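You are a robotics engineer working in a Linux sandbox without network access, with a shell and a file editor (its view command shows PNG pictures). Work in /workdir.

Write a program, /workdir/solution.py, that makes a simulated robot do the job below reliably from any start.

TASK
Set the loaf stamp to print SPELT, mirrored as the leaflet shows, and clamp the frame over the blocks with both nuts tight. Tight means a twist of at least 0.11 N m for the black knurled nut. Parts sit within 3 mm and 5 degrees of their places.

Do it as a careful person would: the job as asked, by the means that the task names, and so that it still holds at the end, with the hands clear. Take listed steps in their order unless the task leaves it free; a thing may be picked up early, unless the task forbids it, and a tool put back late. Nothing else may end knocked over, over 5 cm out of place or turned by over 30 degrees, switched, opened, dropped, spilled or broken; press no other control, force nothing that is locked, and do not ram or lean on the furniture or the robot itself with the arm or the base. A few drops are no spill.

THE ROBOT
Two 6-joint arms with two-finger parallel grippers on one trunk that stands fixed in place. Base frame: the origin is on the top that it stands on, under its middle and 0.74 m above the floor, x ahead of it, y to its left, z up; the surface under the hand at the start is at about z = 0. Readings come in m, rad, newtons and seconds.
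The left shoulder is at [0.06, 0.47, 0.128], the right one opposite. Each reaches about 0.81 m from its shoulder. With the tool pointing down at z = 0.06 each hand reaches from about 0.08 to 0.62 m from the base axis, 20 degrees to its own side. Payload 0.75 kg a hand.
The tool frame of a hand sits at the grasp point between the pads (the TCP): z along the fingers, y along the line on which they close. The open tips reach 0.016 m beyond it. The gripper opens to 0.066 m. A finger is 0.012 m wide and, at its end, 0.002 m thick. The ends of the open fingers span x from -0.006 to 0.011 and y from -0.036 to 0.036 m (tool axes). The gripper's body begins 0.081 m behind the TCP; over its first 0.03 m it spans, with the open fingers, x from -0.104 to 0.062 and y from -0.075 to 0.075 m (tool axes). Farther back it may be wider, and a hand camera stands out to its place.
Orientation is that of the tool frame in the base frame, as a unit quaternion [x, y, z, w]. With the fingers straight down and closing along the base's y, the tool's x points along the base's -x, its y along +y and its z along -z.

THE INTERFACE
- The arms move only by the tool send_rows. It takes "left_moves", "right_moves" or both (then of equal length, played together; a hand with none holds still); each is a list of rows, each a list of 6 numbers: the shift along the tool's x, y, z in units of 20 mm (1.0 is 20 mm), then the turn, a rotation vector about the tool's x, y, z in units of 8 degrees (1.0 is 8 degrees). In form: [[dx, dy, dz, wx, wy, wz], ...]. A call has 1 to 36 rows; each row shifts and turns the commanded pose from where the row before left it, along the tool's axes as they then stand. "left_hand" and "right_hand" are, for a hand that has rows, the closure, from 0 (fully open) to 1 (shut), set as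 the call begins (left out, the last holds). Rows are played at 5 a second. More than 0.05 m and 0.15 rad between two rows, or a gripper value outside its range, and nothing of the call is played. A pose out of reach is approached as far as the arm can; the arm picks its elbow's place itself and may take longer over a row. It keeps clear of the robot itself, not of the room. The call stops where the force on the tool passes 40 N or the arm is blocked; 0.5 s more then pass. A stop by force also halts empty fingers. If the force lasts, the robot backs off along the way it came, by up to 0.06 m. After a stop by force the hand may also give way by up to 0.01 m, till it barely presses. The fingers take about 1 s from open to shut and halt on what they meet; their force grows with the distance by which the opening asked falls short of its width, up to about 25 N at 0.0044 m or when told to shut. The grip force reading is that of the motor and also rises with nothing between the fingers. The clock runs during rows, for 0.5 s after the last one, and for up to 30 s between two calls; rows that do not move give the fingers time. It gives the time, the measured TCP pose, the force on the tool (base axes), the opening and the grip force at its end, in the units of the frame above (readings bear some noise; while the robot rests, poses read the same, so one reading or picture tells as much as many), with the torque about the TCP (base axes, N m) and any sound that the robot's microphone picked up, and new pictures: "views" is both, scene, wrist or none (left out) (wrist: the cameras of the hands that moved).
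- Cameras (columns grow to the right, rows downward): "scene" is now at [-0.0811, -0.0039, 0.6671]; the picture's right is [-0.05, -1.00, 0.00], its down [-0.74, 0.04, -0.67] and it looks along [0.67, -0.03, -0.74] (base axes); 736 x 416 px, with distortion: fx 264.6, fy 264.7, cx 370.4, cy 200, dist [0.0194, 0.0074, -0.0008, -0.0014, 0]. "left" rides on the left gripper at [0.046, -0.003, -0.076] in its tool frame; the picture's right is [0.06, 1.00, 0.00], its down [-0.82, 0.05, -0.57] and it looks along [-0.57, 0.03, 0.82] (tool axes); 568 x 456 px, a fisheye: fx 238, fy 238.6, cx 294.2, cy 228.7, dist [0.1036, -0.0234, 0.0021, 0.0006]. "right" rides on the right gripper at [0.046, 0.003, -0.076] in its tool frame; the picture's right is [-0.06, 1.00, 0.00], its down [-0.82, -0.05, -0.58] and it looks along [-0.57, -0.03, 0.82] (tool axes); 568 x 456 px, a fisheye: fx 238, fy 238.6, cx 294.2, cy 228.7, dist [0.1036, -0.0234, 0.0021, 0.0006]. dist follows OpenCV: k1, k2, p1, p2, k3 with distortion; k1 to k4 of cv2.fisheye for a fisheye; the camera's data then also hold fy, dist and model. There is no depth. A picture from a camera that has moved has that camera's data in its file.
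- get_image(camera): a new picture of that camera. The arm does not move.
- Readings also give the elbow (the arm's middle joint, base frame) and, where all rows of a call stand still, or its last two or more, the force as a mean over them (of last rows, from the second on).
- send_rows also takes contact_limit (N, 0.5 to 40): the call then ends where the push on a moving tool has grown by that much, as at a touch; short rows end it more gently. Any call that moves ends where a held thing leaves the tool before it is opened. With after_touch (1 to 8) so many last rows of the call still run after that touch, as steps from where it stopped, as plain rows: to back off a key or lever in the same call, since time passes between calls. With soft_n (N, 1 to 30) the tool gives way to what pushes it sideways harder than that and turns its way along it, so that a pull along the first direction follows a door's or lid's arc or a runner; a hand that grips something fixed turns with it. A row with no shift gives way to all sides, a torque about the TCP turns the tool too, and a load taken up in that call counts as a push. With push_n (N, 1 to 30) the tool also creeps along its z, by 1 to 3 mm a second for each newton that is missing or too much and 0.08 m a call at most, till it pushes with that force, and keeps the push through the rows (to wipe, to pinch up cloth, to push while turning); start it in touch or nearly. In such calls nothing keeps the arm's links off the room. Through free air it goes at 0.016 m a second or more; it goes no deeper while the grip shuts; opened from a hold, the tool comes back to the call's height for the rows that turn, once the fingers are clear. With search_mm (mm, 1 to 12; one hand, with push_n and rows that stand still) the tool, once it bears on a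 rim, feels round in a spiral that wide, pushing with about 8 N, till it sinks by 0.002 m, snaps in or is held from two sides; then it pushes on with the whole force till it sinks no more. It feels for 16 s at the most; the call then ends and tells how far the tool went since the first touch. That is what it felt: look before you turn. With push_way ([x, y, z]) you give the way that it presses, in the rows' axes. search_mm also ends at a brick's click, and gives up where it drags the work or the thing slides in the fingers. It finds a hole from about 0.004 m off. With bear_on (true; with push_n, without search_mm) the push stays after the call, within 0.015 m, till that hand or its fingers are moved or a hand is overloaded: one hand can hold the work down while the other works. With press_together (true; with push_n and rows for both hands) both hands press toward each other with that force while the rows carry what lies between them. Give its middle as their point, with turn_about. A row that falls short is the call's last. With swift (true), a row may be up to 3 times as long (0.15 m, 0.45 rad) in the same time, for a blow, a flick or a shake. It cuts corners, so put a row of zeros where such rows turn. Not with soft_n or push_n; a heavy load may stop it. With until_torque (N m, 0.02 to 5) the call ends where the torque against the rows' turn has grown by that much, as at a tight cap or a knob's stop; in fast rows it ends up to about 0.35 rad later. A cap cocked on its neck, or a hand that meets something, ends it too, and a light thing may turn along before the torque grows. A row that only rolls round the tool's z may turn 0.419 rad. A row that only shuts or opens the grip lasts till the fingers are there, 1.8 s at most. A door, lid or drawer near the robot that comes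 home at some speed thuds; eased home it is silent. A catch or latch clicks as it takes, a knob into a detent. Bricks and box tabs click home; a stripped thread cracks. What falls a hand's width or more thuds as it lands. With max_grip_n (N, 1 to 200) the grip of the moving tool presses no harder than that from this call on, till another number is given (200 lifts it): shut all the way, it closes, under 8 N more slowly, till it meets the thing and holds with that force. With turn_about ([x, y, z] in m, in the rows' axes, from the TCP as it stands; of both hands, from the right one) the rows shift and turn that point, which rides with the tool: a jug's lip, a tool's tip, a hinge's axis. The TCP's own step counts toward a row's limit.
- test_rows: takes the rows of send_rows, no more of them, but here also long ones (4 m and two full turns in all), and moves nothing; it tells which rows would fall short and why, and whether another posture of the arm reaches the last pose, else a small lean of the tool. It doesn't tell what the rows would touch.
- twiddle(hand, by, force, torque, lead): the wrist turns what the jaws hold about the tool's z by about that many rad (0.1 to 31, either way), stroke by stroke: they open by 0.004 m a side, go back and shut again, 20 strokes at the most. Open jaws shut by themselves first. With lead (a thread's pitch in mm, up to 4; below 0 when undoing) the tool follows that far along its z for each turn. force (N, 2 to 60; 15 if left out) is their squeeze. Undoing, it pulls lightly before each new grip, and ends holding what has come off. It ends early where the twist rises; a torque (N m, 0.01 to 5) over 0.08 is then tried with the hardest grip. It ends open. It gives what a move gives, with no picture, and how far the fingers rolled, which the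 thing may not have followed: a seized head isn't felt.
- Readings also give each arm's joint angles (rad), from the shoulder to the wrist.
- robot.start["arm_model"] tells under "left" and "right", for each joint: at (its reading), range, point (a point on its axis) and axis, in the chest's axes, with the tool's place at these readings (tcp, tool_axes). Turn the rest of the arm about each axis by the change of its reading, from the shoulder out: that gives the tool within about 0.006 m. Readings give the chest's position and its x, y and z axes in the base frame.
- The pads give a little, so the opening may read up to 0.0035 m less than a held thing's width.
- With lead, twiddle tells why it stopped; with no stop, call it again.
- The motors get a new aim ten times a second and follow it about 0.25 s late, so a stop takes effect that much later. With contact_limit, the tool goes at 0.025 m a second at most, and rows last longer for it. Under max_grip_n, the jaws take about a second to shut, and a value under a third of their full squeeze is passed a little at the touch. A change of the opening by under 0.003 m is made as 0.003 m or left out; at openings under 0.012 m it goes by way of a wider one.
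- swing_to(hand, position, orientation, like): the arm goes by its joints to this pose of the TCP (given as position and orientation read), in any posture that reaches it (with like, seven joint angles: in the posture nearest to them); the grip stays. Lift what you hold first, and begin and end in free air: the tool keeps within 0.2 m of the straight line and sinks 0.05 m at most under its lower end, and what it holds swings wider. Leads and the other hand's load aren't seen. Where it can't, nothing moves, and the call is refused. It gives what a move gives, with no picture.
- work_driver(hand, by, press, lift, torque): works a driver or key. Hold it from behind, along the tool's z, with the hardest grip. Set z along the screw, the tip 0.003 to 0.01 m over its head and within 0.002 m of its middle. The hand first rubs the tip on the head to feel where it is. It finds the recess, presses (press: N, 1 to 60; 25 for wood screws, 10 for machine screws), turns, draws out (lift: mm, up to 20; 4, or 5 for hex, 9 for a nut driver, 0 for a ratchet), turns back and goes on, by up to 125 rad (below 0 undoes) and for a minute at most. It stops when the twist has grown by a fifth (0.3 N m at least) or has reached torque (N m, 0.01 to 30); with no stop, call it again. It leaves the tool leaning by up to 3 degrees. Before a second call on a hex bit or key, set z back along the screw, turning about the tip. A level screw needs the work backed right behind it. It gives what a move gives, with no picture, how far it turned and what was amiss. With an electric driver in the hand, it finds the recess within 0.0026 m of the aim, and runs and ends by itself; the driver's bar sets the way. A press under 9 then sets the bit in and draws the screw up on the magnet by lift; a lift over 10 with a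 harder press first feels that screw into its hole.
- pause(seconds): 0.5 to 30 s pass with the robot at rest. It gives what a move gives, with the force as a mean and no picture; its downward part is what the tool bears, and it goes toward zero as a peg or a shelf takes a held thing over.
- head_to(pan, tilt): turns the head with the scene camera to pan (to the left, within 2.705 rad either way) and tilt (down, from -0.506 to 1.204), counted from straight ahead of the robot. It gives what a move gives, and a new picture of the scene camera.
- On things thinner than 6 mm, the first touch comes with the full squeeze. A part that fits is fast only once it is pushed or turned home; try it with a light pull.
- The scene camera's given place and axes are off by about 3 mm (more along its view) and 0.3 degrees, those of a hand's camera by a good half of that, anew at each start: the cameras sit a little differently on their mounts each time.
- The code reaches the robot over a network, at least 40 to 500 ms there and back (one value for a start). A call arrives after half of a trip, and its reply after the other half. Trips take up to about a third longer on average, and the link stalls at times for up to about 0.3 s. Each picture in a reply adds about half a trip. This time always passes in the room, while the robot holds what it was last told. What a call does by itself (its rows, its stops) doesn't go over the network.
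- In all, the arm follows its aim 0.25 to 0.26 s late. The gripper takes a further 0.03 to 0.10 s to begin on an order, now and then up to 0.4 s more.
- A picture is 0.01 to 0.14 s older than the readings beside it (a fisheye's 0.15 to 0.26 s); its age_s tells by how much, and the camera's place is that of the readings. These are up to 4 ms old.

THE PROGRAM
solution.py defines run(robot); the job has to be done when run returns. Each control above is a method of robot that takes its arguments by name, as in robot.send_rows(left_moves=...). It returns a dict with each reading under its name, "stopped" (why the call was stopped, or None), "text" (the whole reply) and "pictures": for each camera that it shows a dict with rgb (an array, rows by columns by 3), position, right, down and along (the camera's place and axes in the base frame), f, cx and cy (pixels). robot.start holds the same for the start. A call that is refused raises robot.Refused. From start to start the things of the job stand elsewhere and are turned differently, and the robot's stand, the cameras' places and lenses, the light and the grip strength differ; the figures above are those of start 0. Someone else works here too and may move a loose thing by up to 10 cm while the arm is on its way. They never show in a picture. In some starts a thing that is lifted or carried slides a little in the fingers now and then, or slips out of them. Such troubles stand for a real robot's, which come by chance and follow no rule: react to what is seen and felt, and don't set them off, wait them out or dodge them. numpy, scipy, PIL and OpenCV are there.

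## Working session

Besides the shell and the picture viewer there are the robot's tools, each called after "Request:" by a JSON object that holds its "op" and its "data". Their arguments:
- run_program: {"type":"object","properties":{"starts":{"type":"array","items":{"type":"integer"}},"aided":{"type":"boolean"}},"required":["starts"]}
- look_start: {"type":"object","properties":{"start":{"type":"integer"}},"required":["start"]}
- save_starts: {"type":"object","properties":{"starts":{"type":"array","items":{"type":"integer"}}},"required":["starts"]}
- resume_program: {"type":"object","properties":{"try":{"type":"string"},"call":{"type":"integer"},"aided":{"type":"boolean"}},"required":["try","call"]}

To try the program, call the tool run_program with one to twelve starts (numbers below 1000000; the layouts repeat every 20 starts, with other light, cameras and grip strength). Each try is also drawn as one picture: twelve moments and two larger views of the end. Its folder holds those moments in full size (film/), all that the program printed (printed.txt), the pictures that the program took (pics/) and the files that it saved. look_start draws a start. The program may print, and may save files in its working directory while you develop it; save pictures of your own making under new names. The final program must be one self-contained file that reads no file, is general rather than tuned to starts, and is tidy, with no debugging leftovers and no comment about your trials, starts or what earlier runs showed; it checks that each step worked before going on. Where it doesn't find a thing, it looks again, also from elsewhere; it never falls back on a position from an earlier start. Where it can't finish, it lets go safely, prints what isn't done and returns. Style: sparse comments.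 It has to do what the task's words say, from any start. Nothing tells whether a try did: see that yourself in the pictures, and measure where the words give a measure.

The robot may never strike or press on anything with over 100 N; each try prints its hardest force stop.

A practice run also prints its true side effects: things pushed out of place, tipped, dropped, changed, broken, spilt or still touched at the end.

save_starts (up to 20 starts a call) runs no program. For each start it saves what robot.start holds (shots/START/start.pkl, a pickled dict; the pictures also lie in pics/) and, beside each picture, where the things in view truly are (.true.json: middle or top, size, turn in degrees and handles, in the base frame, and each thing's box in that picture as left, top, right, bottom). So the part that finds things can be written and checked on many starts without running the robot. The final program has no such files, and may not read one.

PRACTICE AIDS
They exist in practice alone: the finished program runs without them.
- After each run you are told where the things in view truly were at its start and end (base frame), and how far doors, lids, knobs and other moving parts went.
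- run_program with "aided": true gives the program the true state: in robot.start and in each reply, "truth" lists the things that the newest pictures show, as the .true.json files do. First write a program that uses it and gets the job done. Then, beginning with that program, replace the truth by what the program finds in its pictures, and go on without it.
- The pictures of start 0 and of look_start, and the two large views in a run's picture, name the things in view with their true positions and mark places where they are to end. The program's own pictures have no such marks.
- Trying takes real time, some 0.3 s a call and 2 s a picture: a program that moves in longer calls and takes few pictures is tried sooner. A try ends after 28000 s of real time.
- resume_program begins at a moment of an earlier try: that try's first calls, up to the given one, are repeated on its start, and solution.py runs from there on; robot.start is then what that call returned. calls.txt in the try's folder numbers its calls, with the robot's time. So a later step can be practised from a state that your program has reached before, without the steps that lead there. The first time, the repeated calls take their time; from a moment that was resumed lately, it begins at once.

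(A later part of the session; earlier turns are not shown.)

Request:
{"op": "run_program", "data": {"starts": [1,3,4,8,14,16,19,5], "aided": true}}

```text
start 1: the program ran to its end; ended at 1382 s after 448 calls; force stops 0; side effects: none; picture: runs/033_start1/film.png
truly, at the start (base frame, m): walnut stamp stock middle [0.365, 0.07, 0.038], turned -90.0 degrees; letter-p block middle [0.329, 0.276, 0.031], turned 24.0 degrees; wheat-ear block middle [0.445, 0.24, 0.031], turned -41.0 degrees; letter-t block middle [0.539, 0.273, 0.03], turned 81.0 degrees; letter-l block middle [0.326, -0.14, 0.03], turned -66.0 degrees; wheat-ear block middle [0.319, -0.239, 0.031], turned -97.0 degrees; letter-s block middle [0.432, -0.238, 0.031], turned -38.0 degrees; letter-e block middle [0.381, 0.387, 0.03], turned 3.0 degrees; keeper frame middle [0.478, 0.071, 0.016], turned 92.0 degrees; black knurled nut middle [0.475, -0.142, 0.019], turned -90.0 degrees; black knurled nut middle [0.487, -0.096, 0.019], turned -172.0 degrees; letter-y block middle [0.39, -0.13, 0.031], turned -94.0 degrees; loaf stamp board middle [0.37, 0.07, 0.006], turned -90.0 degrees; letter-o block middle [0.31, 0.335, 0.031], turned -93.0 degrees; loaf stamp leaflet middle [0.645, -0.17, 0.133], turned -90.0 degrees
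truly, at the end (base frame, m): walnut stamp stock middle [0.363, 0.07, 0.038], turned -91.0 degrees; letter-p block middle [0.362, 0.043, 0.053], turned -91.0 degrees; wheat-ear block middle [0.364, 0.154, 0.053], turned -91.0 degrees; letter-t block middle [0.364, 0.126, 0.052], turned -91.0 degrees; letter-l block middle [0.363, 0.099, 0.052], turned -92.0 degrees; wheat-ear block middle [0.361, -0.013, 0.053], turned -91.0 degrees; letter-s block middle [0.361, 0.015, 0.053], turned -91.0 degrees; letter-e block middle [0.363, 0.071, 0.052], turned -91.0 degrees; keeper frame middle [0.363, 0.071, 0.048], turned 89.0 degrees; black knurled nut middle [0.365, 0.186, 0.058], turned -98.0 degrees; black knurled nut middle [0.36, -0.046, 0.058], turned 95.0 degrees; letter-o block middle [0.31, 0.335, 0.031], turned -93.0 degrees; letter-y block middle [0.39, -0.13, 0.031], turned -94.0 degrees; loaf stamp board middle [0.37, 0.07, 0.006], turned -90.0 degrees; dark trug handle middle [0.425, 0.69, 0.008], turned -90.0 degrees; napkin middle [0.548, -0.566, 0.026], its own corners [[0.475, -0.494, 0.001], [0.531, -0.618, 0.001], [0.5, -0.659, 0.01], [0.69, -0.5, 0.003]], 23% lying open
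the left arm stopped: injected drop
the block slipped from the fingers
the left arm stopped: injected drop
the left arm stopped: injected drop
the frame slipped from the fingers
the left arm stopped: stopped in row 19 (left hand): the held thing left the tool; the commanded pose is now the measured one
the frame slipped from the fingers
the right arm stopped: injected drop
the nut slipped from the fingers
The stamp is set and clamped.
calls 440 t 1381.4 cpu 113 10:29 9:48 8:61 7:76 6:96 5:109 4:131 3:156 2:204 1:340 0:439
[82] INJECT drop P row 1 of 36 [0.3254, 0.2723, 0.122] [([0.329, 0.276, 0.031], 24.0, 0)]
[140] INJECT drop T row 2 of 7 [0.3623, 0.1238, 0.085] [([0.365, 0.128, 0.054], -90.0, 8)]
[162] INJECT drop frame row 6 of 15 [0.3898, 0.0734, 0.1231] [([0.45, 0.073, 0.016], 92.0, 0)]
[215] INJECT drop nut row 1 of 5 [0.362, -0.0332, 0.0879] [([0.364, 0.071, 0.038], -90.0, 0), ([0.475, -0.142, 0.019], -90.0, 0), ([0.365, -0.045, 0.0

start 3: the program ran to its end; ended at 608 s after 209 calls; force stops 11, the hardest at 57 N; side effects: ls stock is still touched; ls nut1 is still touched; picture: runs/033_start3/film.png
truly, at the start (base frame, m): walnut stamp stock middle [0.365, 0.07, 0.038], turned -90.0 degrees; letter-p block middle [0.31, 0.27, 0.031], turned -90.0 degrees; wheat-ear block middle [0.398, 0.241, 0.031], turned 85.0 degrees; letter-t block middle [0.404, 0.363, 0.03], turned 76.0 degrees; letter-l block middle [0.31, -0.13, 0.03], turned -88.0 degrees; wheat-ear block middle [0.318, -0.242, 0.031], turned 170.0 degrees; letter-s block middle [0.418, -0.295, 0.031], turned -25.0 degrees; letter-e block middle [0.441, 0.315, 0.03], turned 84.0 degrees; keeper frame middle [0.49, 0.136, 0.016], turned 96.0 degrees; black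 knurled nut middle [0.363, -0.185, 0.019], turned 114.0 degrees; black knurled nut middle [0.518, -0.273, 0.019], turned -9.0 degrees; letter-y block middle [0.39, -0.13, 0.031], turned -94.0 degrees; loaf stamp board middle [0.37, 0.07, 0.006], turned -90.0 degrees; loaf stamp leaflet middle [0.645, -0.17, 0.133], turned -90.0 degrees; letter-o block middle [0.31, 0.335, 0.031], turned -93.0 degrees
truly, at the end (base frame, m): walnut stamp stock middle [0.351, 0.034, 0.038], turned -93.0 degrees; letter-p block middle [0.35, 0.006, 0.053], turned -93.0 degrees; wheat-ear block middle [0.356, 0.118, 0.053], turned -93.0 degrees; letter-t block middle [0.354, 0.09, 0.052], turned -93.0 degrees; letter-l block middle [0.353, 0.062, 0.052], turned -93.0 degrees; wheat-ear block middle [0.347, -0.05, 0.053], turned -93.0 degrees; letter-s block middle [0.348, -0.022, 0.053], turned -93.0 degrees; letter-e block middle [0.351, 0.034, 0.052], turned -93.0 degrees; keeper frame middle [0.351, 0.035, 0.048], turned 87.0 degrees; black knurled nut middle [0.34, -0.109, 0.05], turned 111.0 degrees; black knurled nut middle [0.518, -0.273, 0.019], turned -9.0 degrees; letter-y block middle [0.39, -0.13, 0.031], turned -94.0 degrees; letter-o block middle [0.31, 0.335, 0.031], turned -93.0 degrees; loaf stamp board middle [0.37, 0.071, 0.006], turned -90.0 degrees; loaf stamp leaflet middle [0.645, -0.17, 0.133], turned -90.0 degrees; dark trug handle middle [0.425, 0.69, 0.008], turned -90.0 degrees
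ose is now the measured one
the right arm stopped: stopped in row 5 (right hand): the force on the tool passed its limit at 47 N (the readings are from after the stop); the commanded pose is now the measured one
the right arm stopped: stopped in row 6 (right hand): the force on the tool passed its limit at 57 N (the readings are from after the stop); the commanded pose is now the measured one
the right arm stopped: stopped in row 5 (right hand): the force on the tool passed its limit at 49 N (the readings are from after the stop); the commanded pose is now the measured one
the right arm stopped: stopped in row 4 (right hand): the force on the tool passed its limit at 47 N (the readings are from after the stop); the commanded pose is now the measured one
the right arm stopped: stopped in row 4 (right hand): the force on the tool passed its limit at 40 N (the readings are from after the stop); the commanded pose is now the measured one
the right arm stopped: stopped in row 4 (right hand): the force on the tool passed its limit at 53 N (the readings are from after the stop); the commanded pose is now the measured one
the right arm stopped: stopped in row 5 (right hand): the force on the tool passed its limit at 40 N (the readings are from after the stop); the commanded pose is now the measured one
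the right arm stopped: stopped in row 4 (right hand): the force on the tool passed its limit at 54 N (the readings are from after the stop); the commanded pose is now the measured one
the right arm stopped: stopped in row 5 (right hand): the force on the tool passed its limit at 40 N (the readings are from after the stop); the commanded pose is now the measured one
the right arm stopped: stopped in row 3 (right hand): the force on the tool passed its limit at 43 N (the readings are from after the stop); the commanded pose is now the measured one
Not done: the first nut, the second nut
calls 201 t 607.5 cpu 63 10:28 9:48 8:64 7:76 6:87 5:108 4:131 3:142 2:154
[33] INJECT drop ear row 3 of 34 [0.3983, 0.2329, 0.1227] [([0.398, 0.242, 0.031], 76.0, 0), ([0.318, -0.242, 0.031], 170.0, 0)]
[93] INJECT drop E row 10 of 34 [0.4168, 0.227, 0.1228] [([0.413, 0.255, 0.03], 37.0, 0)]
[148] INJECT drop frame row 11 of 16 [0.3632, 0.06, 0.1004] [([0.365, 0.071, 0.048], 90.0, 0)]
[159] INJECT stock [ 20.  -19.9   0. ][0.  0.  3.1]
[172] INJECT drop nut row 1 of 5 [0.3718, -0.0541, 0.0809] [([0.365, 0.07, 0.038], -90.0, 0), ([0.365, -0.046, 0.064], 112.0, 0), ([0.518, -0.273, 0.0

start 4: the program ran to its end; ended at 1300 s after 436 calls; force stops 0; side effects: none; picture: runs/033_start4/film.png
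truly, at the start (base frame, m): walnut stamp stock middle [0.365, 0.07, 0.038], turned -90.0 degrees; letter-p block middle [0.31, 0.27, 0.031], turned -90.0 degrees; wheat-ear block middle [0.493, 0.353, 0.031], turned -4.0 degrees; letter-t block middle [0.377, 0.369, 0.03], turned -97.0 degrees; letter-l block middle [0.326, -0.201, 0.03], turned 178.0 degrees; wheat-ear block middle [0.308, -0.258, 0.031], turned 105.0 degrees; letter-s block middle [0.418, -0.177, 0.031], turned -67.0 degrees; letter-e block middle [0.381, 0.249, 0.03], turned -78.0 degrees; keeper frame middle [0.485, 0.04, 0.016], turned -90.0 degrees; black knurled nut middle [0.395, -0.288, 0.019], turned -7.0 degrees; black knurled nut middle [0.454, -0.227, 0.019], turned 170.0 degrees; letter-y block middle [0.39, -0.13, 0.031], turned -94.0 degrees; loaf stamp board middle [0.37, 0.07, 0.006], turned -90.0 degrees; letter-o block middle [0.31, 0.335, 0.031], turned -93.0 degrees; loaf stamp leaflet middle [0.647, -0.153, 0.133], turned -90.0 degrees
truly, at the end (base frame, m): walnut stamp stock middle [0.366, 0.071, 0.038], turned -90.0 degrees; letter-p block middle [0.366, 0.043, 0.053], turned -90.0 degrees; wheat-ear block middle [0.367, 0.155, 0.053], turned -90.0 degrees; letter-t block middle [0.367, 0.127, 0.052], turned -90.0 degrees; letter-l block middle [0.366, 0.099, 0.052], turned -91.0 degrees; wheat-ear block middle [0.366, -0.013, 0.053], turned -90.0 degrees; letter-s block middle [0.366, 0.015, 0.053], turned -90.0 degrees; letter-e block middle [0.366, 0.071, 0.052], turned -91.0 degrees; keeper frame middle [0.367, 0.07, 0.048], turned -90.0 degrees; black knurled nut middle [0.367, 0.187, 0.058], turned -28.0 degrees; black knurled nut middle [0.365, -0.045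, 0.058], turned 128.0 degrees; letter-o block middle [0.31, 0.335, 0.031], turned -93.0 degrees; letter-y block middle [0.39, -0.13, 0.031], turned -94.0 degrees; loaf stamp board middle [0.37, 0.07, 0.006], turned -90.0 degrees; napkin middle [0.548, -0.566, 0.026], its own corners [[0.475, -0.494, 0.001], [0.531, -0.617, 0.001], [0.5, -0.658, 0.01], [0.69, -0.5, 0.003]], 23% lying open; dark trug handle middle [0.425, 0.69, 0.008], turned -90.0 degrees
the block is not where it was
the left arm stopped: injected drop
the block slipped from the fingers
the left arm stopped: injected drop
the block slipped from the fingers
the block is not where it was
the block is not where it was
the left arm stopped: injected drop
the frame slipped from the fingers
the right arm stopped: injected drop
The stamp is set and clamped.
calls 428 t 1299.8 cpu 142 10:29 9:45 8:59 7:73 6:85 5:109 4:134 3:160 2:203 1:321 0:427
[92] INJECT drop E row 9 of 17 [0.3592, 0.0655, 0.123] [([0.368, 0.126, 0.056], -90.0, 12)]
[140] INJECT drop T row 1 of 5 [0.3596, 0.1201, 0.1032] [([0.365, 0.127, 0.052], -90.0, 0)]
[172] INJECT drop frame row 9 of 16 [0.4102, 0.0598, 0.1138] [([0.474, 0.045, 0.016], -90.0, 0)]
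[212] INJECT drop nut row 1 of 5 [0.3685, -0.0522, 0.0882] [([0.365, 0.07, 0.038], -90.0, 0), ([0.395, -0.288, 0.019], -7.0, 0), ([0.365, -0.046, 0.06

start 8: the program ran to its end; ended at 1925 s after 555 calls; force stops 0; side effects: none; picture: runs/033_start8/film.png
truly, at the start (base frame, m): walnut stamp stock middle [0.365, 0.12, 0.038], turned -90.0 degrees; letter-p block middle [0.322, 0.296, 0.031], turned 78.0 degrees; wheat-ear block middle [0.511, 0.344, 0.031], turned -21.0 degrees; letter-t block middle [0.448, 0.303, 0.03], turned 118.0 degrees; letter-l block middle [0.31, -0.08, 0.03], turned -88.0 degrees; wheat-ear block middle [0.322, -0.234, 0.031], turned 132.0 degrees; letter-s block middle [0.492, -0.194, 0.031], turned 44.0 degrees; letter-e block middle [0.382, 0.442, 0.03], turned -114.0 degrees; keeper frame middle [0.478, 0.129, 0.016], turned 84.0 degrees; black knurled nut middle [0.497, -0.089, 0.019], turned -176.0 degrees; black knurled nut middle [0.402, -0.226, 0.019], turned 73.0 degrees; letter-y block middle [0.39, -0.08, 0.031], turned -94.0 degrees; loaf stamp board middle [0.37, 0.12, 0.006], turned -90.0 degrees; letter-o block middle [0.31, 0.385, 0.031], turned -93.0 degrees; loaf stamp leaflet middle [0.646, -0.108, 0.133], turned -90.0 degrees
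truly, at the end (base frame, m): walnut stamp stock middle [0.364, 0.122, 0.038], turned -91.0 degrees; letter-p block middle [0.364, 0.094, 0.053], turned -91.0 degrees; wheat-ear block middle [0.365, 0.206, 0.053], turned -91.0 degrees; letter-t block middle [0.365, 0.177, 0.052], turned -91.0 degrees; letter-l block middle [0.364, 0.149, 0.052], turned -90.0 degrees; wheat-ear block middle [0.363, 0.038, 0.053], turned -91.0 degrees; letter-s block middle [0.364, 0.066, 0.053], turned 89.0 degrees; letter-e block middle [0.364, 0.122, 0.052], turned -91.0 degrees; keeper frame middle [0.364, 0.121, 0.048], turned 89.0 degrees; black knurled nut middle [0.363, 0.006, 0.058], turned -175.0 degrees; black knurled nut middle [0.365, 0.238, 0.058], turned 60.0 degrees; letter-o block middle [0.31, 0.385, 0.031], turned -93.0 degrees; loaf stamp board middle [0.37, 0.12, 0.006], turned -90.0 degrees; napkin middle [0.548, -0.516, 0.026], its own corners [[0.475, -0.444, 0.001], [0.531, -0.568, 0.001], [0.5, -0.609, 0.01], [0.69, -0.45, 0.003]], 23% lying open; letter-y block middle [0.39, -0.08, 0.031], turned -94.0 degrees; dark trug handle middle [0.425, 0.74, 0.008], turned -90.0 degrees
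the left arm stopped: injected drop
the block slipped from the fingers
the left arm stopped: injected drop
the block slipped from the fingers
the T block is not in sight
the block is not where it was
the T block is not in sight
the left arm stopped: injected drop
the frame slipped from the fingers
the right arm stopped: injected drop
the nut slipped from the fingers
The stamp is set and clamped.
calls 547 t 1925.2 cpu 231 10:28 9:40 8:54 7:67 6:81 5:98 4:150 3:279 2:294 1:438 0:546
[104] INJECT drop L row 7 of 18 [0.3466, 0.0671, 0.1208] [([0.287, -0.073, 0.024], 84.0, 90)]
[155] INJECT stock [46.9 14.6  0. ][ 0.  0. -3.]
[157] INJECT drop T row 12 of 20 [0.3668, 0.1746, 0.1212] [([0.363, 0.176, 0.056], -90.0, 12)]
[286] INJECT drop frame row 1 of 5 [0.3676, 0.1174, 0.0989] [([0.365, 0.119, 0.048], 90.0, 0)]
[302] INJECT drop nut row 9 of 21 [0.3029, -0.0208, 0.1217] [([0.365, 0.12, 0.038], -90.0, 0), ([0.363, -0.041, 0.019], -173.0, 0), ([0.402, -0.226, 0

start 14: the program ran to its end; ended at 1018 s after 325 calls; force stops 0; side effects: none; picture: runs/033_start14/film.png
truly, at the start (base frame, m): walnut stamp stock middle [0.33, 0.156, 0.038], turned 96.0 degrees; letter-p block middle [0.31, 0.37, 0.031], turned -90.0 degrees; wheat-ear block middle [0.435, 0.378, 0.031], turned -38.0 degrees; letter-t block middle [0.456, 0.308, 0.03], turned -16.0 degrees; letter-l block middle [0.31, -0.03, 0.03], turned -88.0 degrees; wheat-ear block middle [0.31, -0.095, 0.031], turned 88.0 degrees; letter-s block middle [0.41, -0.155, 0.031], turned -101.0 degrees; letter-e block middle [0.508, 0.357, 0.03], turned 98.0 degrees; keeper frame middle [0.485, 0.14, 0.016], turned -90.0 degrees; black knurled nut middle [0.493, -0.167, 0.019], turned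 165.0 degrees; black knurled nut middle [0.474, -0.064, 0.019], turned -67.0 degrees; letter-y block middle [0.39, -0.03, 0.031], turned -94.0 degrees; loaf stamp board middle [0.37, 0.17, 0.006], turned -90.0 degrees; letter-o block middle [0.31, 0.435, 0.031], turned -93.0 degrees; loaf stamp leaflet middle [0.645, -0.07, 0.133], turned -90.0 degrees
truly, at the end (base frame, m): walnut stamp stock middle [0.33, 0.156, 0.038], turned 96.0 degrees; letter-p block middle [0.327, 0.184, 0.053], turned 96.0 degrees; wheat-ear block middle [0.322, 0.239, 0.053], turned 96.0 degrees; letter-t block middle [0.335, 0.1, 0.052], turned 96.0 degrees; letter-l block middle [0.333, 0.128, 0.052], turned 96.0 degrees; wheat-ear block middle [0.338, 0.073, 0.053], turned 96.0 degrees; letter-s block middle [0.325, 0.212, 0.053], turned -84.0 degrees; letter-e block middle [0.33, 0.156, 0.052], turned 96.0 degrees; keeper frame middle [0.33, 0.156, 0.048], turned -84.0 degrees; black knurled nut middle [0.318, 0.272, 0.058], turned 156.0 degrees; black knurled nut middle [0.43, -0.043, 0.026], turned -95.0 degrees; letter-o block middle [0.31, 0.435, 0.031], turned -93.0 degrees; loaf stamp board middle [0.37, 0.17, 0.006], turned -90.0 degrees; napkin middle [0.548, -0.466, 0.026], its own corners [[0.475, -0.394, 0.001], [0.531, -0.517, 0.001], [0.5, -0.558, 0.01], [0.69, -0.4, 0.003]], 23% lying open; letter-y block middle [0.39, -0.03, 0.031], turned -94.0 degrees
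the right arm stopped: injected drop
the block slipped from the fingers
the left arm stopped: injected drop
the block slipped from the fingers
the left arm stopped: injected drop
the frame slipped from the fingers
the left arm stopped: stopped in row 5 (left hand): the held thing left the tool; the commanded pose is now the measured one
the frame slipped from the fingers
the right arm stopped: injected drop
the nut slipped from the fingers
the nut is not where it was
the nut is not where it was
the nut is not where it was
the nut is not where it was
the nut is not where it was
the nut is not where it was
the nut is not where it was
the nut is not where it was
the nut is not where it was
the nut is not where it was
the nut is not where it was
Not done: the second nut
calls 317 t 1017.6 cpu 123 10:28 9:43 8:55 7:75 6:84 5:98 4:114 3:132 2:171 1:280
[61] INJECT drop S row 12 of 21 [0.2284, 0.0138, 0.1225] [([0.252, -0.007, 0.031], -92.0, 0)]
[119] INJECT drop T row 9 of 25 [0.4041, 0.2171, 0.1222] [([0.416, 0.239, 0.03], 21.0, 0)]
[138] INJECT drop frame row 10 of 17 [0.4149, 0.1543, 0.1134] [([0.491, 0.143, 0.016], -88.0, 0)]
[177] INJECT drop nut row 6 of 20 [0.3594, -0.0273, 0.1237] [([0.33, 0.156, 0.038], 96.0, 0), ([0.493, -0.167, 0.019], 165.0, 0), ([0.43, -0.043, 0.02

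start 16: the program ran to its end; ended at 1094 s after 387 calls; force stops 0; side effects: none; picture: runs/033_start16/film.png
truly, at the start (base frame, m): walnut stamp stock middle [0.365, 0.12, 0.038], turned -90.0 degrees; letter-p block middle [0.31, 0.32, 0.031], turned -90.0 degrees; wheat-ear block middle [0.521, 0.404, 0.031], turned 136.0 degrees; letter-t block middle [0.392, 0.418, 0.03], turned 50.0 degrees; letter-l block middle [0.327, -0.05, 0.03], turned -91.0 degrees; wheat-ear block middle [0.31, -0.145, 0.031], turned 88.0 degrees; letter-s block middle [0.366, -0.244, 0.031], turned 17.0 degrees; letter-e block middle [0.491, 0.279, 0.03], turned 16.0 degrees; keeper frame middle [0.485, 0.09, 0.016], turned -90.0 degrees; black knurled nut middle [0.509, -0.141, 0.019], turned 37.0 degrees; black knurled nut middle [0.451, -0.173, 0.019], turned -62.0 degrees; loaf stamp board middle [0.37, 0.12, 0.006], turned -90.0 degrees; letter-y block middle [0.39, -0.08, 0.031], turned -94.0 degrees; letter-o block middle [0.31, 0.385, 0.031], turned -93.0 degrees; loaf stamp leaflet middle [0.645, -0.12, 0.133], turned -90.0 degrees
truly, at the end (base frame, m): walnut stamp stock middle [0.366, 0.123, 0.038], turned -91.0 degrees; letter-p block middle [0.365, 0.096, 0.053], turned -91.0 degrees; wheat-ear block middle [0.366, 0.207, 0.053], turned -91.0 degrees; letter-t block middle [0.366, 0.179, 0.052], turned -90.0 degrees; letter-l block middle [0.366, 0.151, 0.052], turned -91.0 degrees; wheat-ear block middle [0.365, 0.04, 0.053], turned -91.0 degrees; letter-s block middle [0.365, 0.068, 0.053], turned 89.0 degrees; letter-e block middle [0.366, 0.123, 0.052], turned -91.0 degrees; keeper frame middle [0.366, 0.123, 0.048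], turned -91.0 degrees; black knurled nut middle [0.367, 0.239, 0.058], turned 24.0 degrees; black knurled nut middle [0.364, 0.007, 0.058], turned -119.0 degrees; letter-o block middle [0.31, 0.385, 0.031], turned -93.0 degrees; loaf stamp board middle [0.37, 0.12, 0.006], turned -90.0 degrees; napkin middle [0.548, -0.516, 0.026], its own corners [[0.475, -0.444, 0.001], [0.531, -0.568, 0.001], [0.5, -0.609, 0.01], [0.69, -0.45, 0.003]], 23% lying open; letter-y block middle [0.39, -0.08, 0.031], turned -94.0 degrees; dark trug handle middle [0.425, 0.74, 0.008], turned -90.0 degrees
the left arm stopped: injected drop
the block slipped from the fingers
the left arm stopped: injected drop
the block slipped from the fingers
the left arm stopped: injected drop
the frame slipped from the fingers
the right arm stopped: injected drop
the nut slipped from the fingers
The stamp is set and clamped.
calls 379 t 1094.2 cpu 71 10:28 9:46 8:70 7:82 6:96 5:106 4:129 3:140 2:169 1:277 0:378
[35] INJECT drop ear row 24 of 36 [0.4435, 0.2999, 0.1209] [([0.428, 0.326, 0.031], 24.0, 0), ([0.31, -0.145, 0.031], 88.0, 0)]
[111] INJECT drop L row 2 of 17 [0.3262, -0.0602, 0.1198] [([0.312, -0.049, 0.03], -89.0, 0)]
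[147] INJECT drop frame row 4 of 16 [0.4614, 0.0999, 0.1216] [([0.486, 0.09, 0.016], -90.0, 0)]
[175] INJECT drop nut row 14 of 22 [0.2552, -0.0038, 0.0983] [([0.365, 0.12, 0.038], -90.0, 0), ([0.509, -0.141, 0.019], 37.0, 0), ([0.255, -0.001, 0.

start 19: the program ran to its end; ended at 1159 s after 409 calls; force stops 0; side effects: none; picture: runs/033_start19/film.png
truly, at the start (base frame, m): walnut stamp stock middle [0.365, 0.07, 0.038], turned -90.0 degrees; letter-p block middle [0.326, 0.257, 0.031], turned -163.0 degrees; wheat-ear block middle [0.475, 0.372, 0.031], turned 166.0 degrees; letter-t block middle [0.397, 0.278, 0.03], turned -113.0 degrees; letter-l block middle [0.317, -0.108, 0.03], turned 65.0 degrees; wheat-ear block middle [0.321, -0.198, 0.031], turned 104.0 degrees; letter-s block middle [0.503, -0.151, 0.031], turned -94.0 degrees; letter-e block middle [0.38, 0.365, 0.03], turned -4.0 degrees; keeper frame middle [0.485, 0.04, 0.016], turned -90.0 degrees; black knurled nut middle [0.475, -0.207, 0.019], turned 166.0 degrees; black knurled nut middle [0.401, -0.299, 0.019], turned -66.0 degrees; letter-y block middle [0.39, -0.13, 0.031], turned -94.0 degrees; loaf stamp board middle [0.37, 0.07, 0.006], turned -90.0 degrees; letter-o block middle [0.31, 0.335, 0.031], turned -93.0 degrees; loaf stamp leaflet middle [0.645, -0.17, 0.133], turned -90.0 degrees
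truly, at the end (base frame, m): walnut stamp stock middle [0.366, 0.07, 0.038], turned -90.0 degrees; letter-p block middle [0.366, 0.042, 0.053], turned -90.0 degrees; wheat-ear block middle [0.366, 0.154, 0.053], turned -90.0 degrees; letter-t block middle [0.366, 0.126, 0.052], turned -90.0 degrees; letter-l block middle [0.366, 0.098, 0.052], turned -90.0 degrees; wheat-ear block middle [0.366, -0.013, 0.053], turned -90.0 degrees; letter-s block middle [0.366, 0.015, 0.053], turned -90.0 degrees; letter-e block middle [0.366, 0.07, 0.052], turned -90.0 degrees; keeper frame middle [0.366, 0.071, 0.048], turned -90.0 degrees; black knurled nut middle [0.365, -0.046, 0.058], turned -38.0 degrees; black knurled nut middle [0.367, 0.186, 0.058], turned -84.0 degrees; letter-o block middle [0.31, 0.335, 0.031], turned -93.0 degrees; letter-y block middle [0.39, -0.13, 0.031], turned -94.0 degrees; loaf stamp board middle [0.37, 0.07, 0.006], turned -90.0 degrees; napkin middle [0.548, -0.566, 0.026], its own corners [[0.475, -0.494, 0.001], [0.531, -0.618, 0.001], [0.5, -0.659, 0.01], [0.69, -0.5, 0.003]], 23% lying open; dark trug handle middle [0.425, 0.69, 0.008], turned -90.0 degrees
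the right arm stopped: injected drop
the block slipped from the fingers
the left arm stopped: injected drop
the left arm stopped: injected drop
the frame slipped from the fingers
the right arm stopped: injected drop
the nut slipped from the fingers
The stamp is set and clamped.
calls 401 t 1159.4 cpu 143 10:29 9:45 8:65 7:76 6:89 5:103 4:128 3:151 2:196 1:296 0:400
[110] INJECT drop L row 7 of 16 [0.2559, 0.0001, 0.1203] [([0.27, -0.035, 0.03], 47.0, 0)]
[135] INJECT drop T row 2 of 8 [0.3616, 0.1171, 0.0816] [([0.365, 0.126, 0.052], -90.0, 0)]
[162] INJECT drop frame row 10 of 16 [0.3612, 0.0687, 0.1088] [([0.363, 0.07, 0.066], -90.0, 24)]
[202] INJECT drop nut row 10 of 16 [0.3679, -0.0363, 0.1155] [([0.365, 0.07, 0.038], -90.0, 0), ([0.393, -0.087, 0.019], 161.0, 0), ([0.401, -0.299, 0

start 5: the program ran to its end; ended at 1396 s after 347 calls; force stops 0; side effects: none; picture: runs/033_start5/film.png
truly, at the start (base frame, m): walnut stamp stock middle [0.365, 0.17, 0.038], turned -90.0 degrees; letter-p block middle [0.31, 0.37, 0.031], turned -90.0 degrees; wheat-ear block middle [0.528, 0.308, 0.031], turned -90.0 degrees; letter-t block middle [0.429, 0.442, 0.03], turned 162.0 degrees; letter-l block middle [0.31, -0.03, 0.03], turned -88.0 degrees; wheat-ear block middle [0.324, -0.084, 0.031], turned -8.0 degrees; letter-s block middle [0.354, -0.186, 0.031], turned -105.0 degrees; letter-e block middle [0.431, 0.382, 0.03], turned -146.0 degrees; keeper frame middle [0.485, 0.14, 0.016], turned -90.0 degrees; black knurled nut middle [0.469, -0.202, 0.019], turned -16.0 degrees; black knurled nut middle [0.5, -0.108, 0.019], turned -90.0 degrees; letter-y block middle [0.39, -0.03, 0.031], turned -94.0 degrees; loaf stamp board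 middle [0.37, 0.17, 0.006], turned -90.0 degrees; loaf stamp leaflet middle [0.649, -0.045, 0.133], turned -90.0 degrees; letter-o block middle [0.31, 0.435, 0.031], turned -93.0 degrees
truly, at the end (base frame, m): walnut stamp stock middle [0.365, 0.17, 0.038], turned -90.0 degrees; letter-p block middle [0.365, 0.142, 0.053], turned -90.0 degrees; wheat-ear block middle [0.365, 0.254, 0.053], turned -90.0 degrees; letter-t block middle [0.365, 0.226, 0.052], turned -90.0 degrees; letter-l block middle [0.365, 0.198, 0.052], turned -90.0 degrees; wheat-ear block middle [0.365, 0.086, 0.053], turned -90.0 degrees; letter-s block middle [0.365, 0.114, 0.053], turned -90.0 degrees; letter-e block middle [0.365, 0.17, 0.052], turned -90.0 degrees; keeper frame middle [0.419, 0.155, 0.037], turned -90.0 degrees; black knurled nut middle [0.469, -0.202, 0.019], turned -16.0 degrees; black knurled nut middle [0.5, -0.108, 0.019], turned -90.0 degrees; letter-o block middle [0.31, 0.435, 0.031], turned -93.0 degrees; loaf stamp board middle [0.37, 0.17, 0.006], turned -90.0 degrees; napkin middle [0.548, -0.466, 0.026], its own corners [[0.475, -0.394, 0.001], [0.531, -0.517, 0.001], [0.5, -0.558, 0.01], [0.69, -0.4, 0.003]], 23% lying open; letter-y block middle [0.39, -0.03, 0.031], turned -94.0 degrees
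the left arm stopped: injected drop
the block slipped from the fingers
the left arm stopped: injected drop
the block slipped from the fingers
the block could not be brought within reach
the left arm stopped: injected drop
the frame slipped from the fingers
the frame could not be brought within reach
the frame could not be brought within reach
the frame is not where it was
the frame could not be brought within reach
the frame could not be brought within reach
the frame could not be brought within reach
the frame could not be brought within reach
the frame could not be brought within reach
the frame could not be brought within reach
Not done: the frame, the first nut, the second nut
calls 341 t 1396.3 cpu 434 10:28 9:82 8:108 7:136 6:153 5:171 4:244 3:261
[34] INJECT drop ear row 1 of 7 [0.3637, 0.2498, 0.0783] [([0.363, 0.23, 0.053], 90.0, 130), ([0.324, -0.084, 0.031], -8.0, 0)]
[178] INJECT drop L row 8 of 18 [0.3488, 0.1343, 0.1206] [([0.233, 0.016, 0.029], -33.0, 100)]
[269] INJECT drop frame row 8 of 16 [0.3633, 0.1629, 0.1228] [([0.419, 0.155, 0.037], -90.0, 58)]
```

```bash
cd /workdir && sed -n '/checkpoint 2/,$p' runs/033_start3/log.txt | cut -c1-170 | head -60; echo; sed -n '/checkpoint 1$/,$p' runs/033_start14/log.txt | cut -c1-170 | head -12;  grep -A6 'INJECT drop nut' runs/033_start14/log.txt | cut -c1-200; cat rr.py show.sh
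```

```text
[154] checkpoint 2
[154] PLAN nut None at [ 366. -188.   12.] right turn 90 lean 0 cost 0.0 to [366. -49.  52.] final
[156]   see nut None 0.99  True black knur d[ 2.7 -4.9 -0.5] yaw 66.0 tilt 0.0/0
[159] INJECT stock [ 20.  -19.9   0. ][0.  0.  3.1]
[159]   grip w 0.0 miss [-0.2 -0.1  1. ]
[161] PRINT the fingers missed the nut
[164] PLAN nut None at [ 305. -218.   12.] right turn 90 lean 0 cost 0.0 to [352. -69.  52.] final
[165]   see nut None 0.96  True black knur d[ 3.7 -4.7 -0.5] yaw 65.0 tilt 0.0/0
[168]   grip w 25.7 miss [0.4 0.5 0.3]
[169]   held 0.81  [-0.   0.5 -1.2][-0.2 -0.2  0. ] black knur d[ 1.7 -4.2 -1.3] yaw 65.2 tilt 0.1/0
[169]   stock 0.17 338 [ 2.8 -1.  -0.2][-0.   0.4 -0.1] walnut sta d[-20.1 -25.6  -0.2] yaw 3.2 tilt 0.4/0
[169]   stock 0.52 382 [-16.7  21.3   0. ][ 0.4  0.1 -3.1] walnut sta d[ 1.  -4.9  0. ] yaw 0.2 tilt 0.4/0
[172] INJECT drop nut row 1 of 5 [0.3718, -0.0541, 0.0809] [([0.365, 0.07, 0.038], -90.0, 0), ([0.365, -0.046, 0.064], 112.0, 0), ([0.518, -0.273, 0.019], -9.0, 0)]
[172] PRINT the right arm stopped: injected drop
[175] PRINT the right arm stopped: stopped in row 6 (right hand): the force on the tool passed its limit at 45 N (the readings are from after the stop); the commanded pos
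[178] PRINT the right arm stopped: stopped in row 5 (right hand): the force on the tool passed its limit at 47 N (the readings are from after the stop); the commanded pos
[181] PRINT the right arm stopped: stopped in row 6 (right hand): the force on the tool passed its limit at 57 N (the readings are from after the stop); the commanded pos
[184] PRINT the right arm stopped: stopped in row 5 (right hand): the force on the tool passed its limit at 49 N (the readings are from after the stop); the commanded pos
[187] PRINT the right arm stopped: stopped in row 4 (right hand): the force on the tool passed its limit at 47 N (the readings are from after the stop); the commanded pos
[189] PRINT the right arm stopped: stopped in row 4 (right hand): the force on the tool passed its limit at 40 N (the readings are from after the stop); the commanded pos
[192] PRINT the right arm stopped: stopped in row 4 (right hand): the force on the tool passed its limit at 53 N (the readings are from after the stop); the commanded pos
[194] PRINT the right arm stopped: stopped in row 5 (right hand): the force on the tool passed its limit at 40 N (the readings are from after the stop); the commanded pos
[197] PRINT the right arm stopped: stopped in row 4 (right hand): the force on the tool passed its limit at 54 N (the readings are from after the stop); the commanded pos
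[199] PRINT the right arm stopped: stopped in row 5 (right hand): the force on the tool passed its limit at 40 N (the readings are from after the stop); the commanded pos
[201] PRINT the right arm stopped: stopped in row 3 (right hand): the force on the tool passed its limit at 43 N (the readings are from after the stop); the commanded pos
[201] PRINT Not done: the first nut, the second nut

[280] checkpoint 1
[280] PLAN nut None at [435. -44.  12.] right turn 0 lean 0 cost 0.0 to [260.   8.  12.] RELAY
[282]   see nut None 0.47  False black knur d[ 4.   0.3 -7.5] yaw -85.0 tilt 0.0/90
[282] PRINT the nut is not where it was
[284] PLAN nut None at [438. -43.  12.] right turn 150 lean 0 cost 0.0 to [260.   8.  12.] RELAY
[285]   see nut None 0.41  False black knur d[ 8.7  0.2 -7.5] yaw -85.0 tilt 0.0/90
[285] PRINT the nut is not where it was
[289] PLAN nut None at [435. -42.  12.] right turn 0 lean 0 cost 0.0 to [260.   8.  12.] RELAY
[290]   see nut None 0.43  False black knur d[ 5.5  1.  -7.5] yaw -85.0 tilt 0.0/90
[290] PRINT the nut is not where it was
[292] PLAN nut None at [439. -43.  12.] right turn 150 lean 0 cost 0.0 to [260.   8.  12.] RELAY
[293]   see nut None 0.43  False black knur d[ 7.9 -0.  -7.5] yaw -85.0 tilt 0.0/90
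[177] INJECT drop nut row 6 of 20 [0.3594, -0.0273, 0.1237] [([0.33, 0.156, 0.038], 96.0, 0), ([0.493, -0.167, 0.019], 165.0, 0), ([0.43, -0.043, 0.026], -95.0, 90)]
[177] PRINT the right arm stopped: injected drop
[177] PRINT the nut slipped from the fingers
[179] PLAN nut None at [439. -42.  12.] right turn 180 lean 0 cost 0.0 to [260.   8.  12.] RELAY
[180]   see nut None 0.41  False black knur d[ 7.1 -1.  -7.5] yaw -85.0 tilt 0.0/90
[180] PRINT the nut is not where it was
[184] PLAN nut None at [ 501. -166.   12.] right turn 90 lean 0 cost 0.0 to [260.   8.  12.] RELAY
import pickle,sys,glob
import numpy as np
st,log=pickle.load(open(glob.glob('runs/%s*/rec.pkl'%sys.argv[1])[0],'rb'))
a,b=int(sys.argv[2]),int(sys.argv[3]); full=len(sys.argv)>4
for i in range(a-1,min(b,len(log))):
    n,kw,r=log[i]
    kk={k:(('%d rows'%len(v),np.round(np.sum(v,0),2).tolist()) if k.endswith('moves') else v) for k,v in kw.items() if k not in('like','orientation','position')}
    if isinstance(r,tuple): print(i+1,n,kk,r); continue
    h='left' if 'left' in str(kw) else 'right'
    print(i+1,n,kk,'|',r[h+'_position'],'F',r[h+'_contact_force'],'T',r[h+'_ft_torque'],'w',r[h+'_width'],'g',r[h+'_finger_force'],'q6',r[h+'_joint angles'][-1],(r['stopped'] or '')[:60])
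    if full: print('   ',r['text'][:int(sys.argv[4])].replace('\n',' / '))
#!/bin/sh
# show.sh run from to
awk -F'[][]' -v a=$2 -v b=$3 '$2>=a && $2<=b' /workdir/runs/$1*/log.txt | cut -c1-${4:-170}
```

```bash
cd /workdir && python3 rr.py 033_start3 170 181 | cut -c1-260; ./show.sh 033_start5 269 300 150 | head -24
```

```text
170 send_rows {'right_moves': ('6 rows', [-0.86, -0.7, 0.07, 0.03, -0.04, 0.4])} | [0.3728, -0.054, 0.1087] F [-1.1, -0.6, -0.5] T [-0.05, 0.06, -0.02] w 0.0257 g 32.9 q6 -0.59 
171 send_rows {'right_moves': ('7 rows', [-0.07, 0.03, 1.21, -0.0, -0.0, -0.02]), 'views': 'wrist'} | [0.3712, -0.0535, 0.0844] F [4.0, 4.5, -0.4] T [-0.1, 0.04, 0.01] w 0.0257 g 32.9 q6 -0.585 
172 send_rows {'right_moves': ('5 rows', [0.01, 0.01, 0.06, 0.0, 0.0, -0.0])} | [0.3718, -0.0541, 0.0809] F [-5.1, -8.1, 0.0] T [0.22, -0.01, 0.02] w 0.0253 g 33.0 q6 -0.583 injected drop
173 swing_to {'hand': 'right'} | [0.3717, -0.0539, 0.0808] F [-3.8, -4.5, -5.2] T [0.2, -0.12, 0.02] w 0.0253 g 33.1 q6 -0.583 
174 send_rows {'right_moves': ('14 rows', [2.98, 1.43, 2.29, -0.1, 0.02, -0.08])} | [0.3439, -0.1176, 0.06] F [-2.0, -6.8, 22.1] T [-0.27, 0.24, -0.08] w 0.0253 g 32.8 q6 -0.614 
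175 send_rows {'right_moves': ('10 rows', [-0.03, 0.02, 0.79, -0.01, 0.01, -0.01])} | [0.3446, -0.1178, 0.058] F [1.0, 2.5, 4.9] T [0.01, 0.08, -0.06] w 0.0253 g 32.9 q6 -0.606 stopped in row 6 (right hand): the force on the tool passed 
176 swing_to {'hand': 'right'} | [0.3447, -0.1179, 0.0581] F [-0.7, -1.5, -0.6] T [0.1, 0.0, 0.0] w 0.0253 g 32.8 q6 -0.606 
177 send_rows {'right_moves': ('5 rows', [-0.09, 0.31, 0.9, -0.18, 0.17, -0.01])} | [0.3451, -0.1178, 0.0582] F [-6.0, -13.7, 15.5] T [0.07, -0.07, -0.03] w 0.0253 g 33.6 q6 -0.606 
178 send_rows {'right_moves': ('10 rows', [-0.07, 0.05, 0.76, -0.02, 0.0, -0.01])} | [0.345, -0.1175, 0.0579] F [1.3, 3.7, 4.9] T [0.03, 0.19, -0.02] w 0.0253 g 33.3 q6 -0.602 stopped in row 5 (right hand): the force on the tool passed 
179 swing_to {'hand': 'right'} | [0.345, -0.1175, 0.0581] F [-3.4, -5.0, -0.5] T [0.12, -0.16, 0.07] w 0.0253 g 33.1 q6 -0.602 
180 send_rows {'right_moves': ('5 rows', [-0.08, 0.32, 0.91, -0.19, 0.19, -0.01])} | [0.3454, -0.1177, 0.0582] F [-4.0, -12.2, 21.1] T [-0.01, 0.03, -0.01] w 0.0253 g 33.0 q6 -0.599 
181 send_rows {'right_moves': ('10 rows', [-0.06, 0.06, 0.77, -0.02, 0.01, -0.01])} | [0.3454, -0.1173, 0.0579] F [-0.7, 0.2, 3.8] T [0.18, 0.08, 0.0] w 0.0253 g 33.1 q6 -0.597 stopped in row 6 (right hand): the force on the tool passed 
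[269] INJECT drop frame row 8 of 16 [0.3633, 0.1629, 0.1228] [([0.419, 0.155, 0.037], -90.0, 58)]
[269] PRINT the left arm stopped: injected drop
[269] PRINT the frame slipped from the fingers
[271] spots []
[275]     hyp votes 0.45 share 0.78 ink 0.00 keeper fra d[-19.2   3.7   0.4] yaw 0.1 tilt 54.1/58
[275]     hyp votes 0.45 share 0.78 ink 0.00 keeper fra d[-19.2   4.1   0. ] yaw 0.1 tilt 53.8/58
[275]   EXAMINED frame [369. 173.  65.] 4 (None, 'keeper fra d[-19.2   3.7   0.4] yaw 0.1 tilt 54.1/58')
[275] PRINT the frame could not be brought within reach
[278] spots []
[282]     hyp votes 0.44 share 0.60 ink 0.00 keeper fra d[-17.1  -4.6  -0.3] yaw -0.1 tilt 59.9/58
[282]     hyp votes 0.43 share 0.74 ink 0.00 keeper fra d[-18.4 -20.2   1.5] yaw 0.1 tilt 57.9/58
[282]   EXAMINED frame [400. 159.  65.] 4 (None, 'keeper fra d[-18.4 -20.2   1.5] yaw 0.1 tilt 57.9/58')
[282] PRINT the frame could not be brought within reach
[283] spots []
[287]     hyp votes 0.43 share 0.61 ink 0.00 keeper fra d[-29.   50.4  16.4] yaw 0.7 tilt 2.5/58
[287]     hyp votes 0.43 share 0.60 ink 0.00 keeper fra d[-28.5  46.2  15.9] yaw 0.8 tilt 2.5/58
[287]   EXAMINED frame [401. 135.  65.] 4 (None, 'keeper fra d[-29.   50.4  16.4] yaw 0.7 tilt 2.5/58')
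[287] PLAN frame None at [390. 205.  49.] left turn 0 lean 0 cost 2.7 to [258.  -6.  12.] RELAY
[288]   see frame None 0.33  False keeper fra d[-28.6  47.9  16.6] yaw 0.7 tilt 2.4/58
[288] PRINT the frame is not where it was
[289] spots []
[293]     hyp votes 0.46 share 0.73 ink 0.00 keeper fra d[-18.1 -19.7  -0.4] yaw 0.2 tilt 57.3/58
[293]     hyp votes 0.45 share 0.68 ink 0.00 keeper fra d[ 0.5 -2.7 -6.6] yaw 0.3 tilt 54.7/58
[293]     hyp votes 0.45 share 0.78 ink 0.00 keeper fra d[-18.8   4.3  -0.2] yaw 0.2 tilt 56.8/58
```

```bash
cd /workdir && grep -h 'found nut' runs/02[6-9]_*/log.txt runs/03*/log.txt | awk '{print $5}' | sort -n | uniq -c | tr '\n' ';'; echo; grep -h 'see nut' runs/02[7-9]_*/log.txt runs/03*/log.txt | awk '{print $5,$6}' | sort -n | uniq -c | tr -s ' ' | tr '\n' ';'; echo; grep -m2 'found' runs/033_start5/log.txt; grep -h 'found block' runs/02[6-9]_*/log.txt runs/03*/log.txt | awk '{print $5}' | sort -n | uniq -c | tr -s ' '| tr '\n' ';'; cat pl.py; sed -n '/checkpoint 4$/,/checkpoint 3/p' runs/033_start8/log.txt | cut -c1-140 | grep -v 'hyp\|spots \[\]' | head -40
```

```text
      2 0.95;      2 0.98;     66 1.00;
 2 0.00 False; 1 0.35 False; 1 0.36 False; 1 0.37 False; 2 0.38 False; 3 0.39 False; 5 0.40 False; 8 0.41 False; 4 0.42 False; 7 0.43 False; 4 0.44 False; 5 0.45 False; 4 0.46 False; 3 0.47 False; 1 0.48 False; 3 0.49 False; 1 0.50 False; 1 0.50 True; 2 0.51 True; 3 0.52 True; 1 0.53 True; 2 0.54 True; 1 0.55 True; 1 0.60 True; 1 0.62 True; 1 0.64 True; 2 0.65 True; 1 0.66 True; 1 0.69 True; 3 0.71 True; 2 0.72 True; 2 0.73 True; 5 0.74 True; 5 0.75 True; 2 0.76 True; 3 0.77 True; 4 0.78 True; 4 0.79 True; 7 0.80 True; 5 0.81 True; 4 0.82 True; 4 0.83 True; 5 0.84 True; 3 0.85 True; 5 0.86 True; 2 0.87 True; 1 0.88 True; 2 0.89 True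; 1 0.90 True; 1 0.91 True; 1 0.92 True; 3 0.95 True; 5 0.96 True; 5 0.97 True; 10 0.98 True; 26 0.99 True; 66 1.00 True;
[28] found block P 0.97 letter-p b d[ 3.1  6.1 -1. ] yaw -0.1 tilt 0.0/0
[28] found block O 0.97 letter-o b d[ 3.1  6.2 -1.4] yaw -0.6 tilt 0.0/0
 1 0.73; 1 0.76; 1 0.78; 1 0.83; 2 0.84; 2 0.85; 3 0.87; 3 0.88; 6 0.89; 6 0.90; 11 0.91; 11 0.92; 22 0.93; 24 0.94; 48 0.95; 80 0.96; 74 0.97; 15 0.98; 2 0.99;import pickle,sys,time,numpy as np,harness as H,core as c
from core import *
job=pickle.load(open('runs/026_start15/ck/6.pkl','rb'))
goal=job.stock.pose@shift(0,0,-POCKET_DEPTH); fits=lambda _, grip, __: grip.turn % 180 == 0 and 0 <= grip.lean <= 30
def chain(t):
    out=''
    for i in range(4):
        t0=time.time()
        try: arm,g,place,final=job.plan(t,[goal],fits)
        except Trouble as e: return out+' FAIL %s'%e
        out+=' %s%d/%d->(%d,%d)t%d %.0fs'%(arm.hand[0],g.turn,g.lean,place[0,3]*1e3,place[1,3]*1e3,tilt_of(place)/DEG,time.time()-t0)
        if final: return out
        t=t.at(place)
        if tilt_of(place)<.1: t.glyph='E'
    return out+' LOOP'
for at in ((.569,.217,0),(.25,-.2,.012)):
  for name,rest in (('end',LYING[0]),('side',LYING[2]),('down',resting('block',spin(EX,np.pi)))):
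    for yaw in (0,90,180,270)[:2 if name=='down' else 4]:
        print(at,name,yaw,chain(Thing('block',pose(at,EZ*(yaw+20)*DEG)@rest)))
[150] checkpoint 4
[150] PLAN block T at [450. 311.  12.] left turn 0 lean 0 cost 0.0 to [368. 182.  34.] final
[152]   see block T 0.78 like 0.91 True letter-t b d[2.3 7.6 0.2] yaw -0.3 tilt 0.6/0
[155] INJECT stock [46.9 14.6  0. ][ 0.  0. -3.]
[155]   grip w 28.9 miss [-0.1  0.8  0.1]
[157] INJECT drop T row 12 of 20 [0.3668, 0.1746, 0.1212] [([0.363, 0.176, 0.056], -90.0, 12)]
[157] PRINT the left arm stopped: injected drop
[157] PRINT the block slipped from the fingers
[163]   EXAMINED block [368. 182.  65.] 4 ('E', 'letter-e b d[ 4.5 11.7  4. ] yaw -0.1 tilt 5.6/0')
[202] spots [(0.42, array([ 283., -253.,   30.]))]
[206]   EXAMINED block [ 283. -253.   30.] 4 None
[206] PRINT the T block is not in sight
[213]   EXAMINED block [368. 182.  65.] 4 ('T', 'letter-t b d[-5.3 10.3  6.6] yaw -8.0 tilt 1.0/12')
[213] PLAN block T at [358. 187.  44.] left turn 0 lean 0 cost 0.0 to [369. 182.  34.] final
[214]   see block T 0.53 like 0.48 False letter-t b d[-3.3  8.8  2.6] yaw -5.5 tilt 2.3/12
[214] PRINT the block is not where it was
[219]   EXAMINED block [358. 186.  65.] 4 None
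[260] PRINT the T block is not in sight
[266]   EXAMINED block [358. 186.  65.] 4 ('T', 'letter-t b d[1.  7.5 1.1] yaw 0.4 tilt 2.8/12')
[266] PLAN block T at [365. 184.  38.] left turn 0 lean 0 cost 0.0 to [369. 182.  34.] final
[267]   see block T 0.95 like 0.96 True letter-t b d[2.9 7.  0.7] yaw 0.1 tilt 11.9/12
[272]   grip w 28.9 miss [ 0.   0.4 -0.1]
[273]   held 0.88 like 0.81 [ 0.2  0.  -0.3][ 0.3 -0.9  0.1] letter-t b d[3.7 7.  0.4] yaw 0.2 tilt 1.0/0
[273]   stock 0.78 359 [-0.8 -0.9  0.1][ 0.2 -0.4  0. ] walnut sta d[3.4 6.8 0.1] yaw 0.2 tilt 0.4/0
[274]   held 0.89 like 0.82 [ 0.2  0.1 -0.2][ 0.1 -0.1  0.2] letter-t b d[3.8 7.2 0.1] yaw 0.4 tilt 0.5/1
[274]   stock 0.94 187 [-0.2 -0.2  0. ][ 0.2 -0.3 -0. ] walnut sta d[3.2 7.  0. ] yaw 0.2 tilt 0.4/0
[276]   hover [ 0.2  0.6 13.8][ 0.2 -0.  -0.1] F [1.9, 0.6, -0.9]
[277]   hover [ 0.6 -0.2  0.1][ 0.1 -0.2  0.3] F [1.8, -0.9, 7.6]
[279]   stock 0.93 373 [ 0.1 -0.3 -0. ][ 0.2 -0.2  0. ] walnut sta d[ 2.9  6.9 -0. ] yaw 0.2 tilt 0.3/0
[279]   see block T 0.87 like 0.95 True letter-t b d[3.4 6.6 0.4] yaw 0.0 tilt 0.8/0
[279]   SEATED -2 [ 0.6 -0.4 -0.1][-0.5 -0.5 -0.2]
[279] checkpoint 3
```

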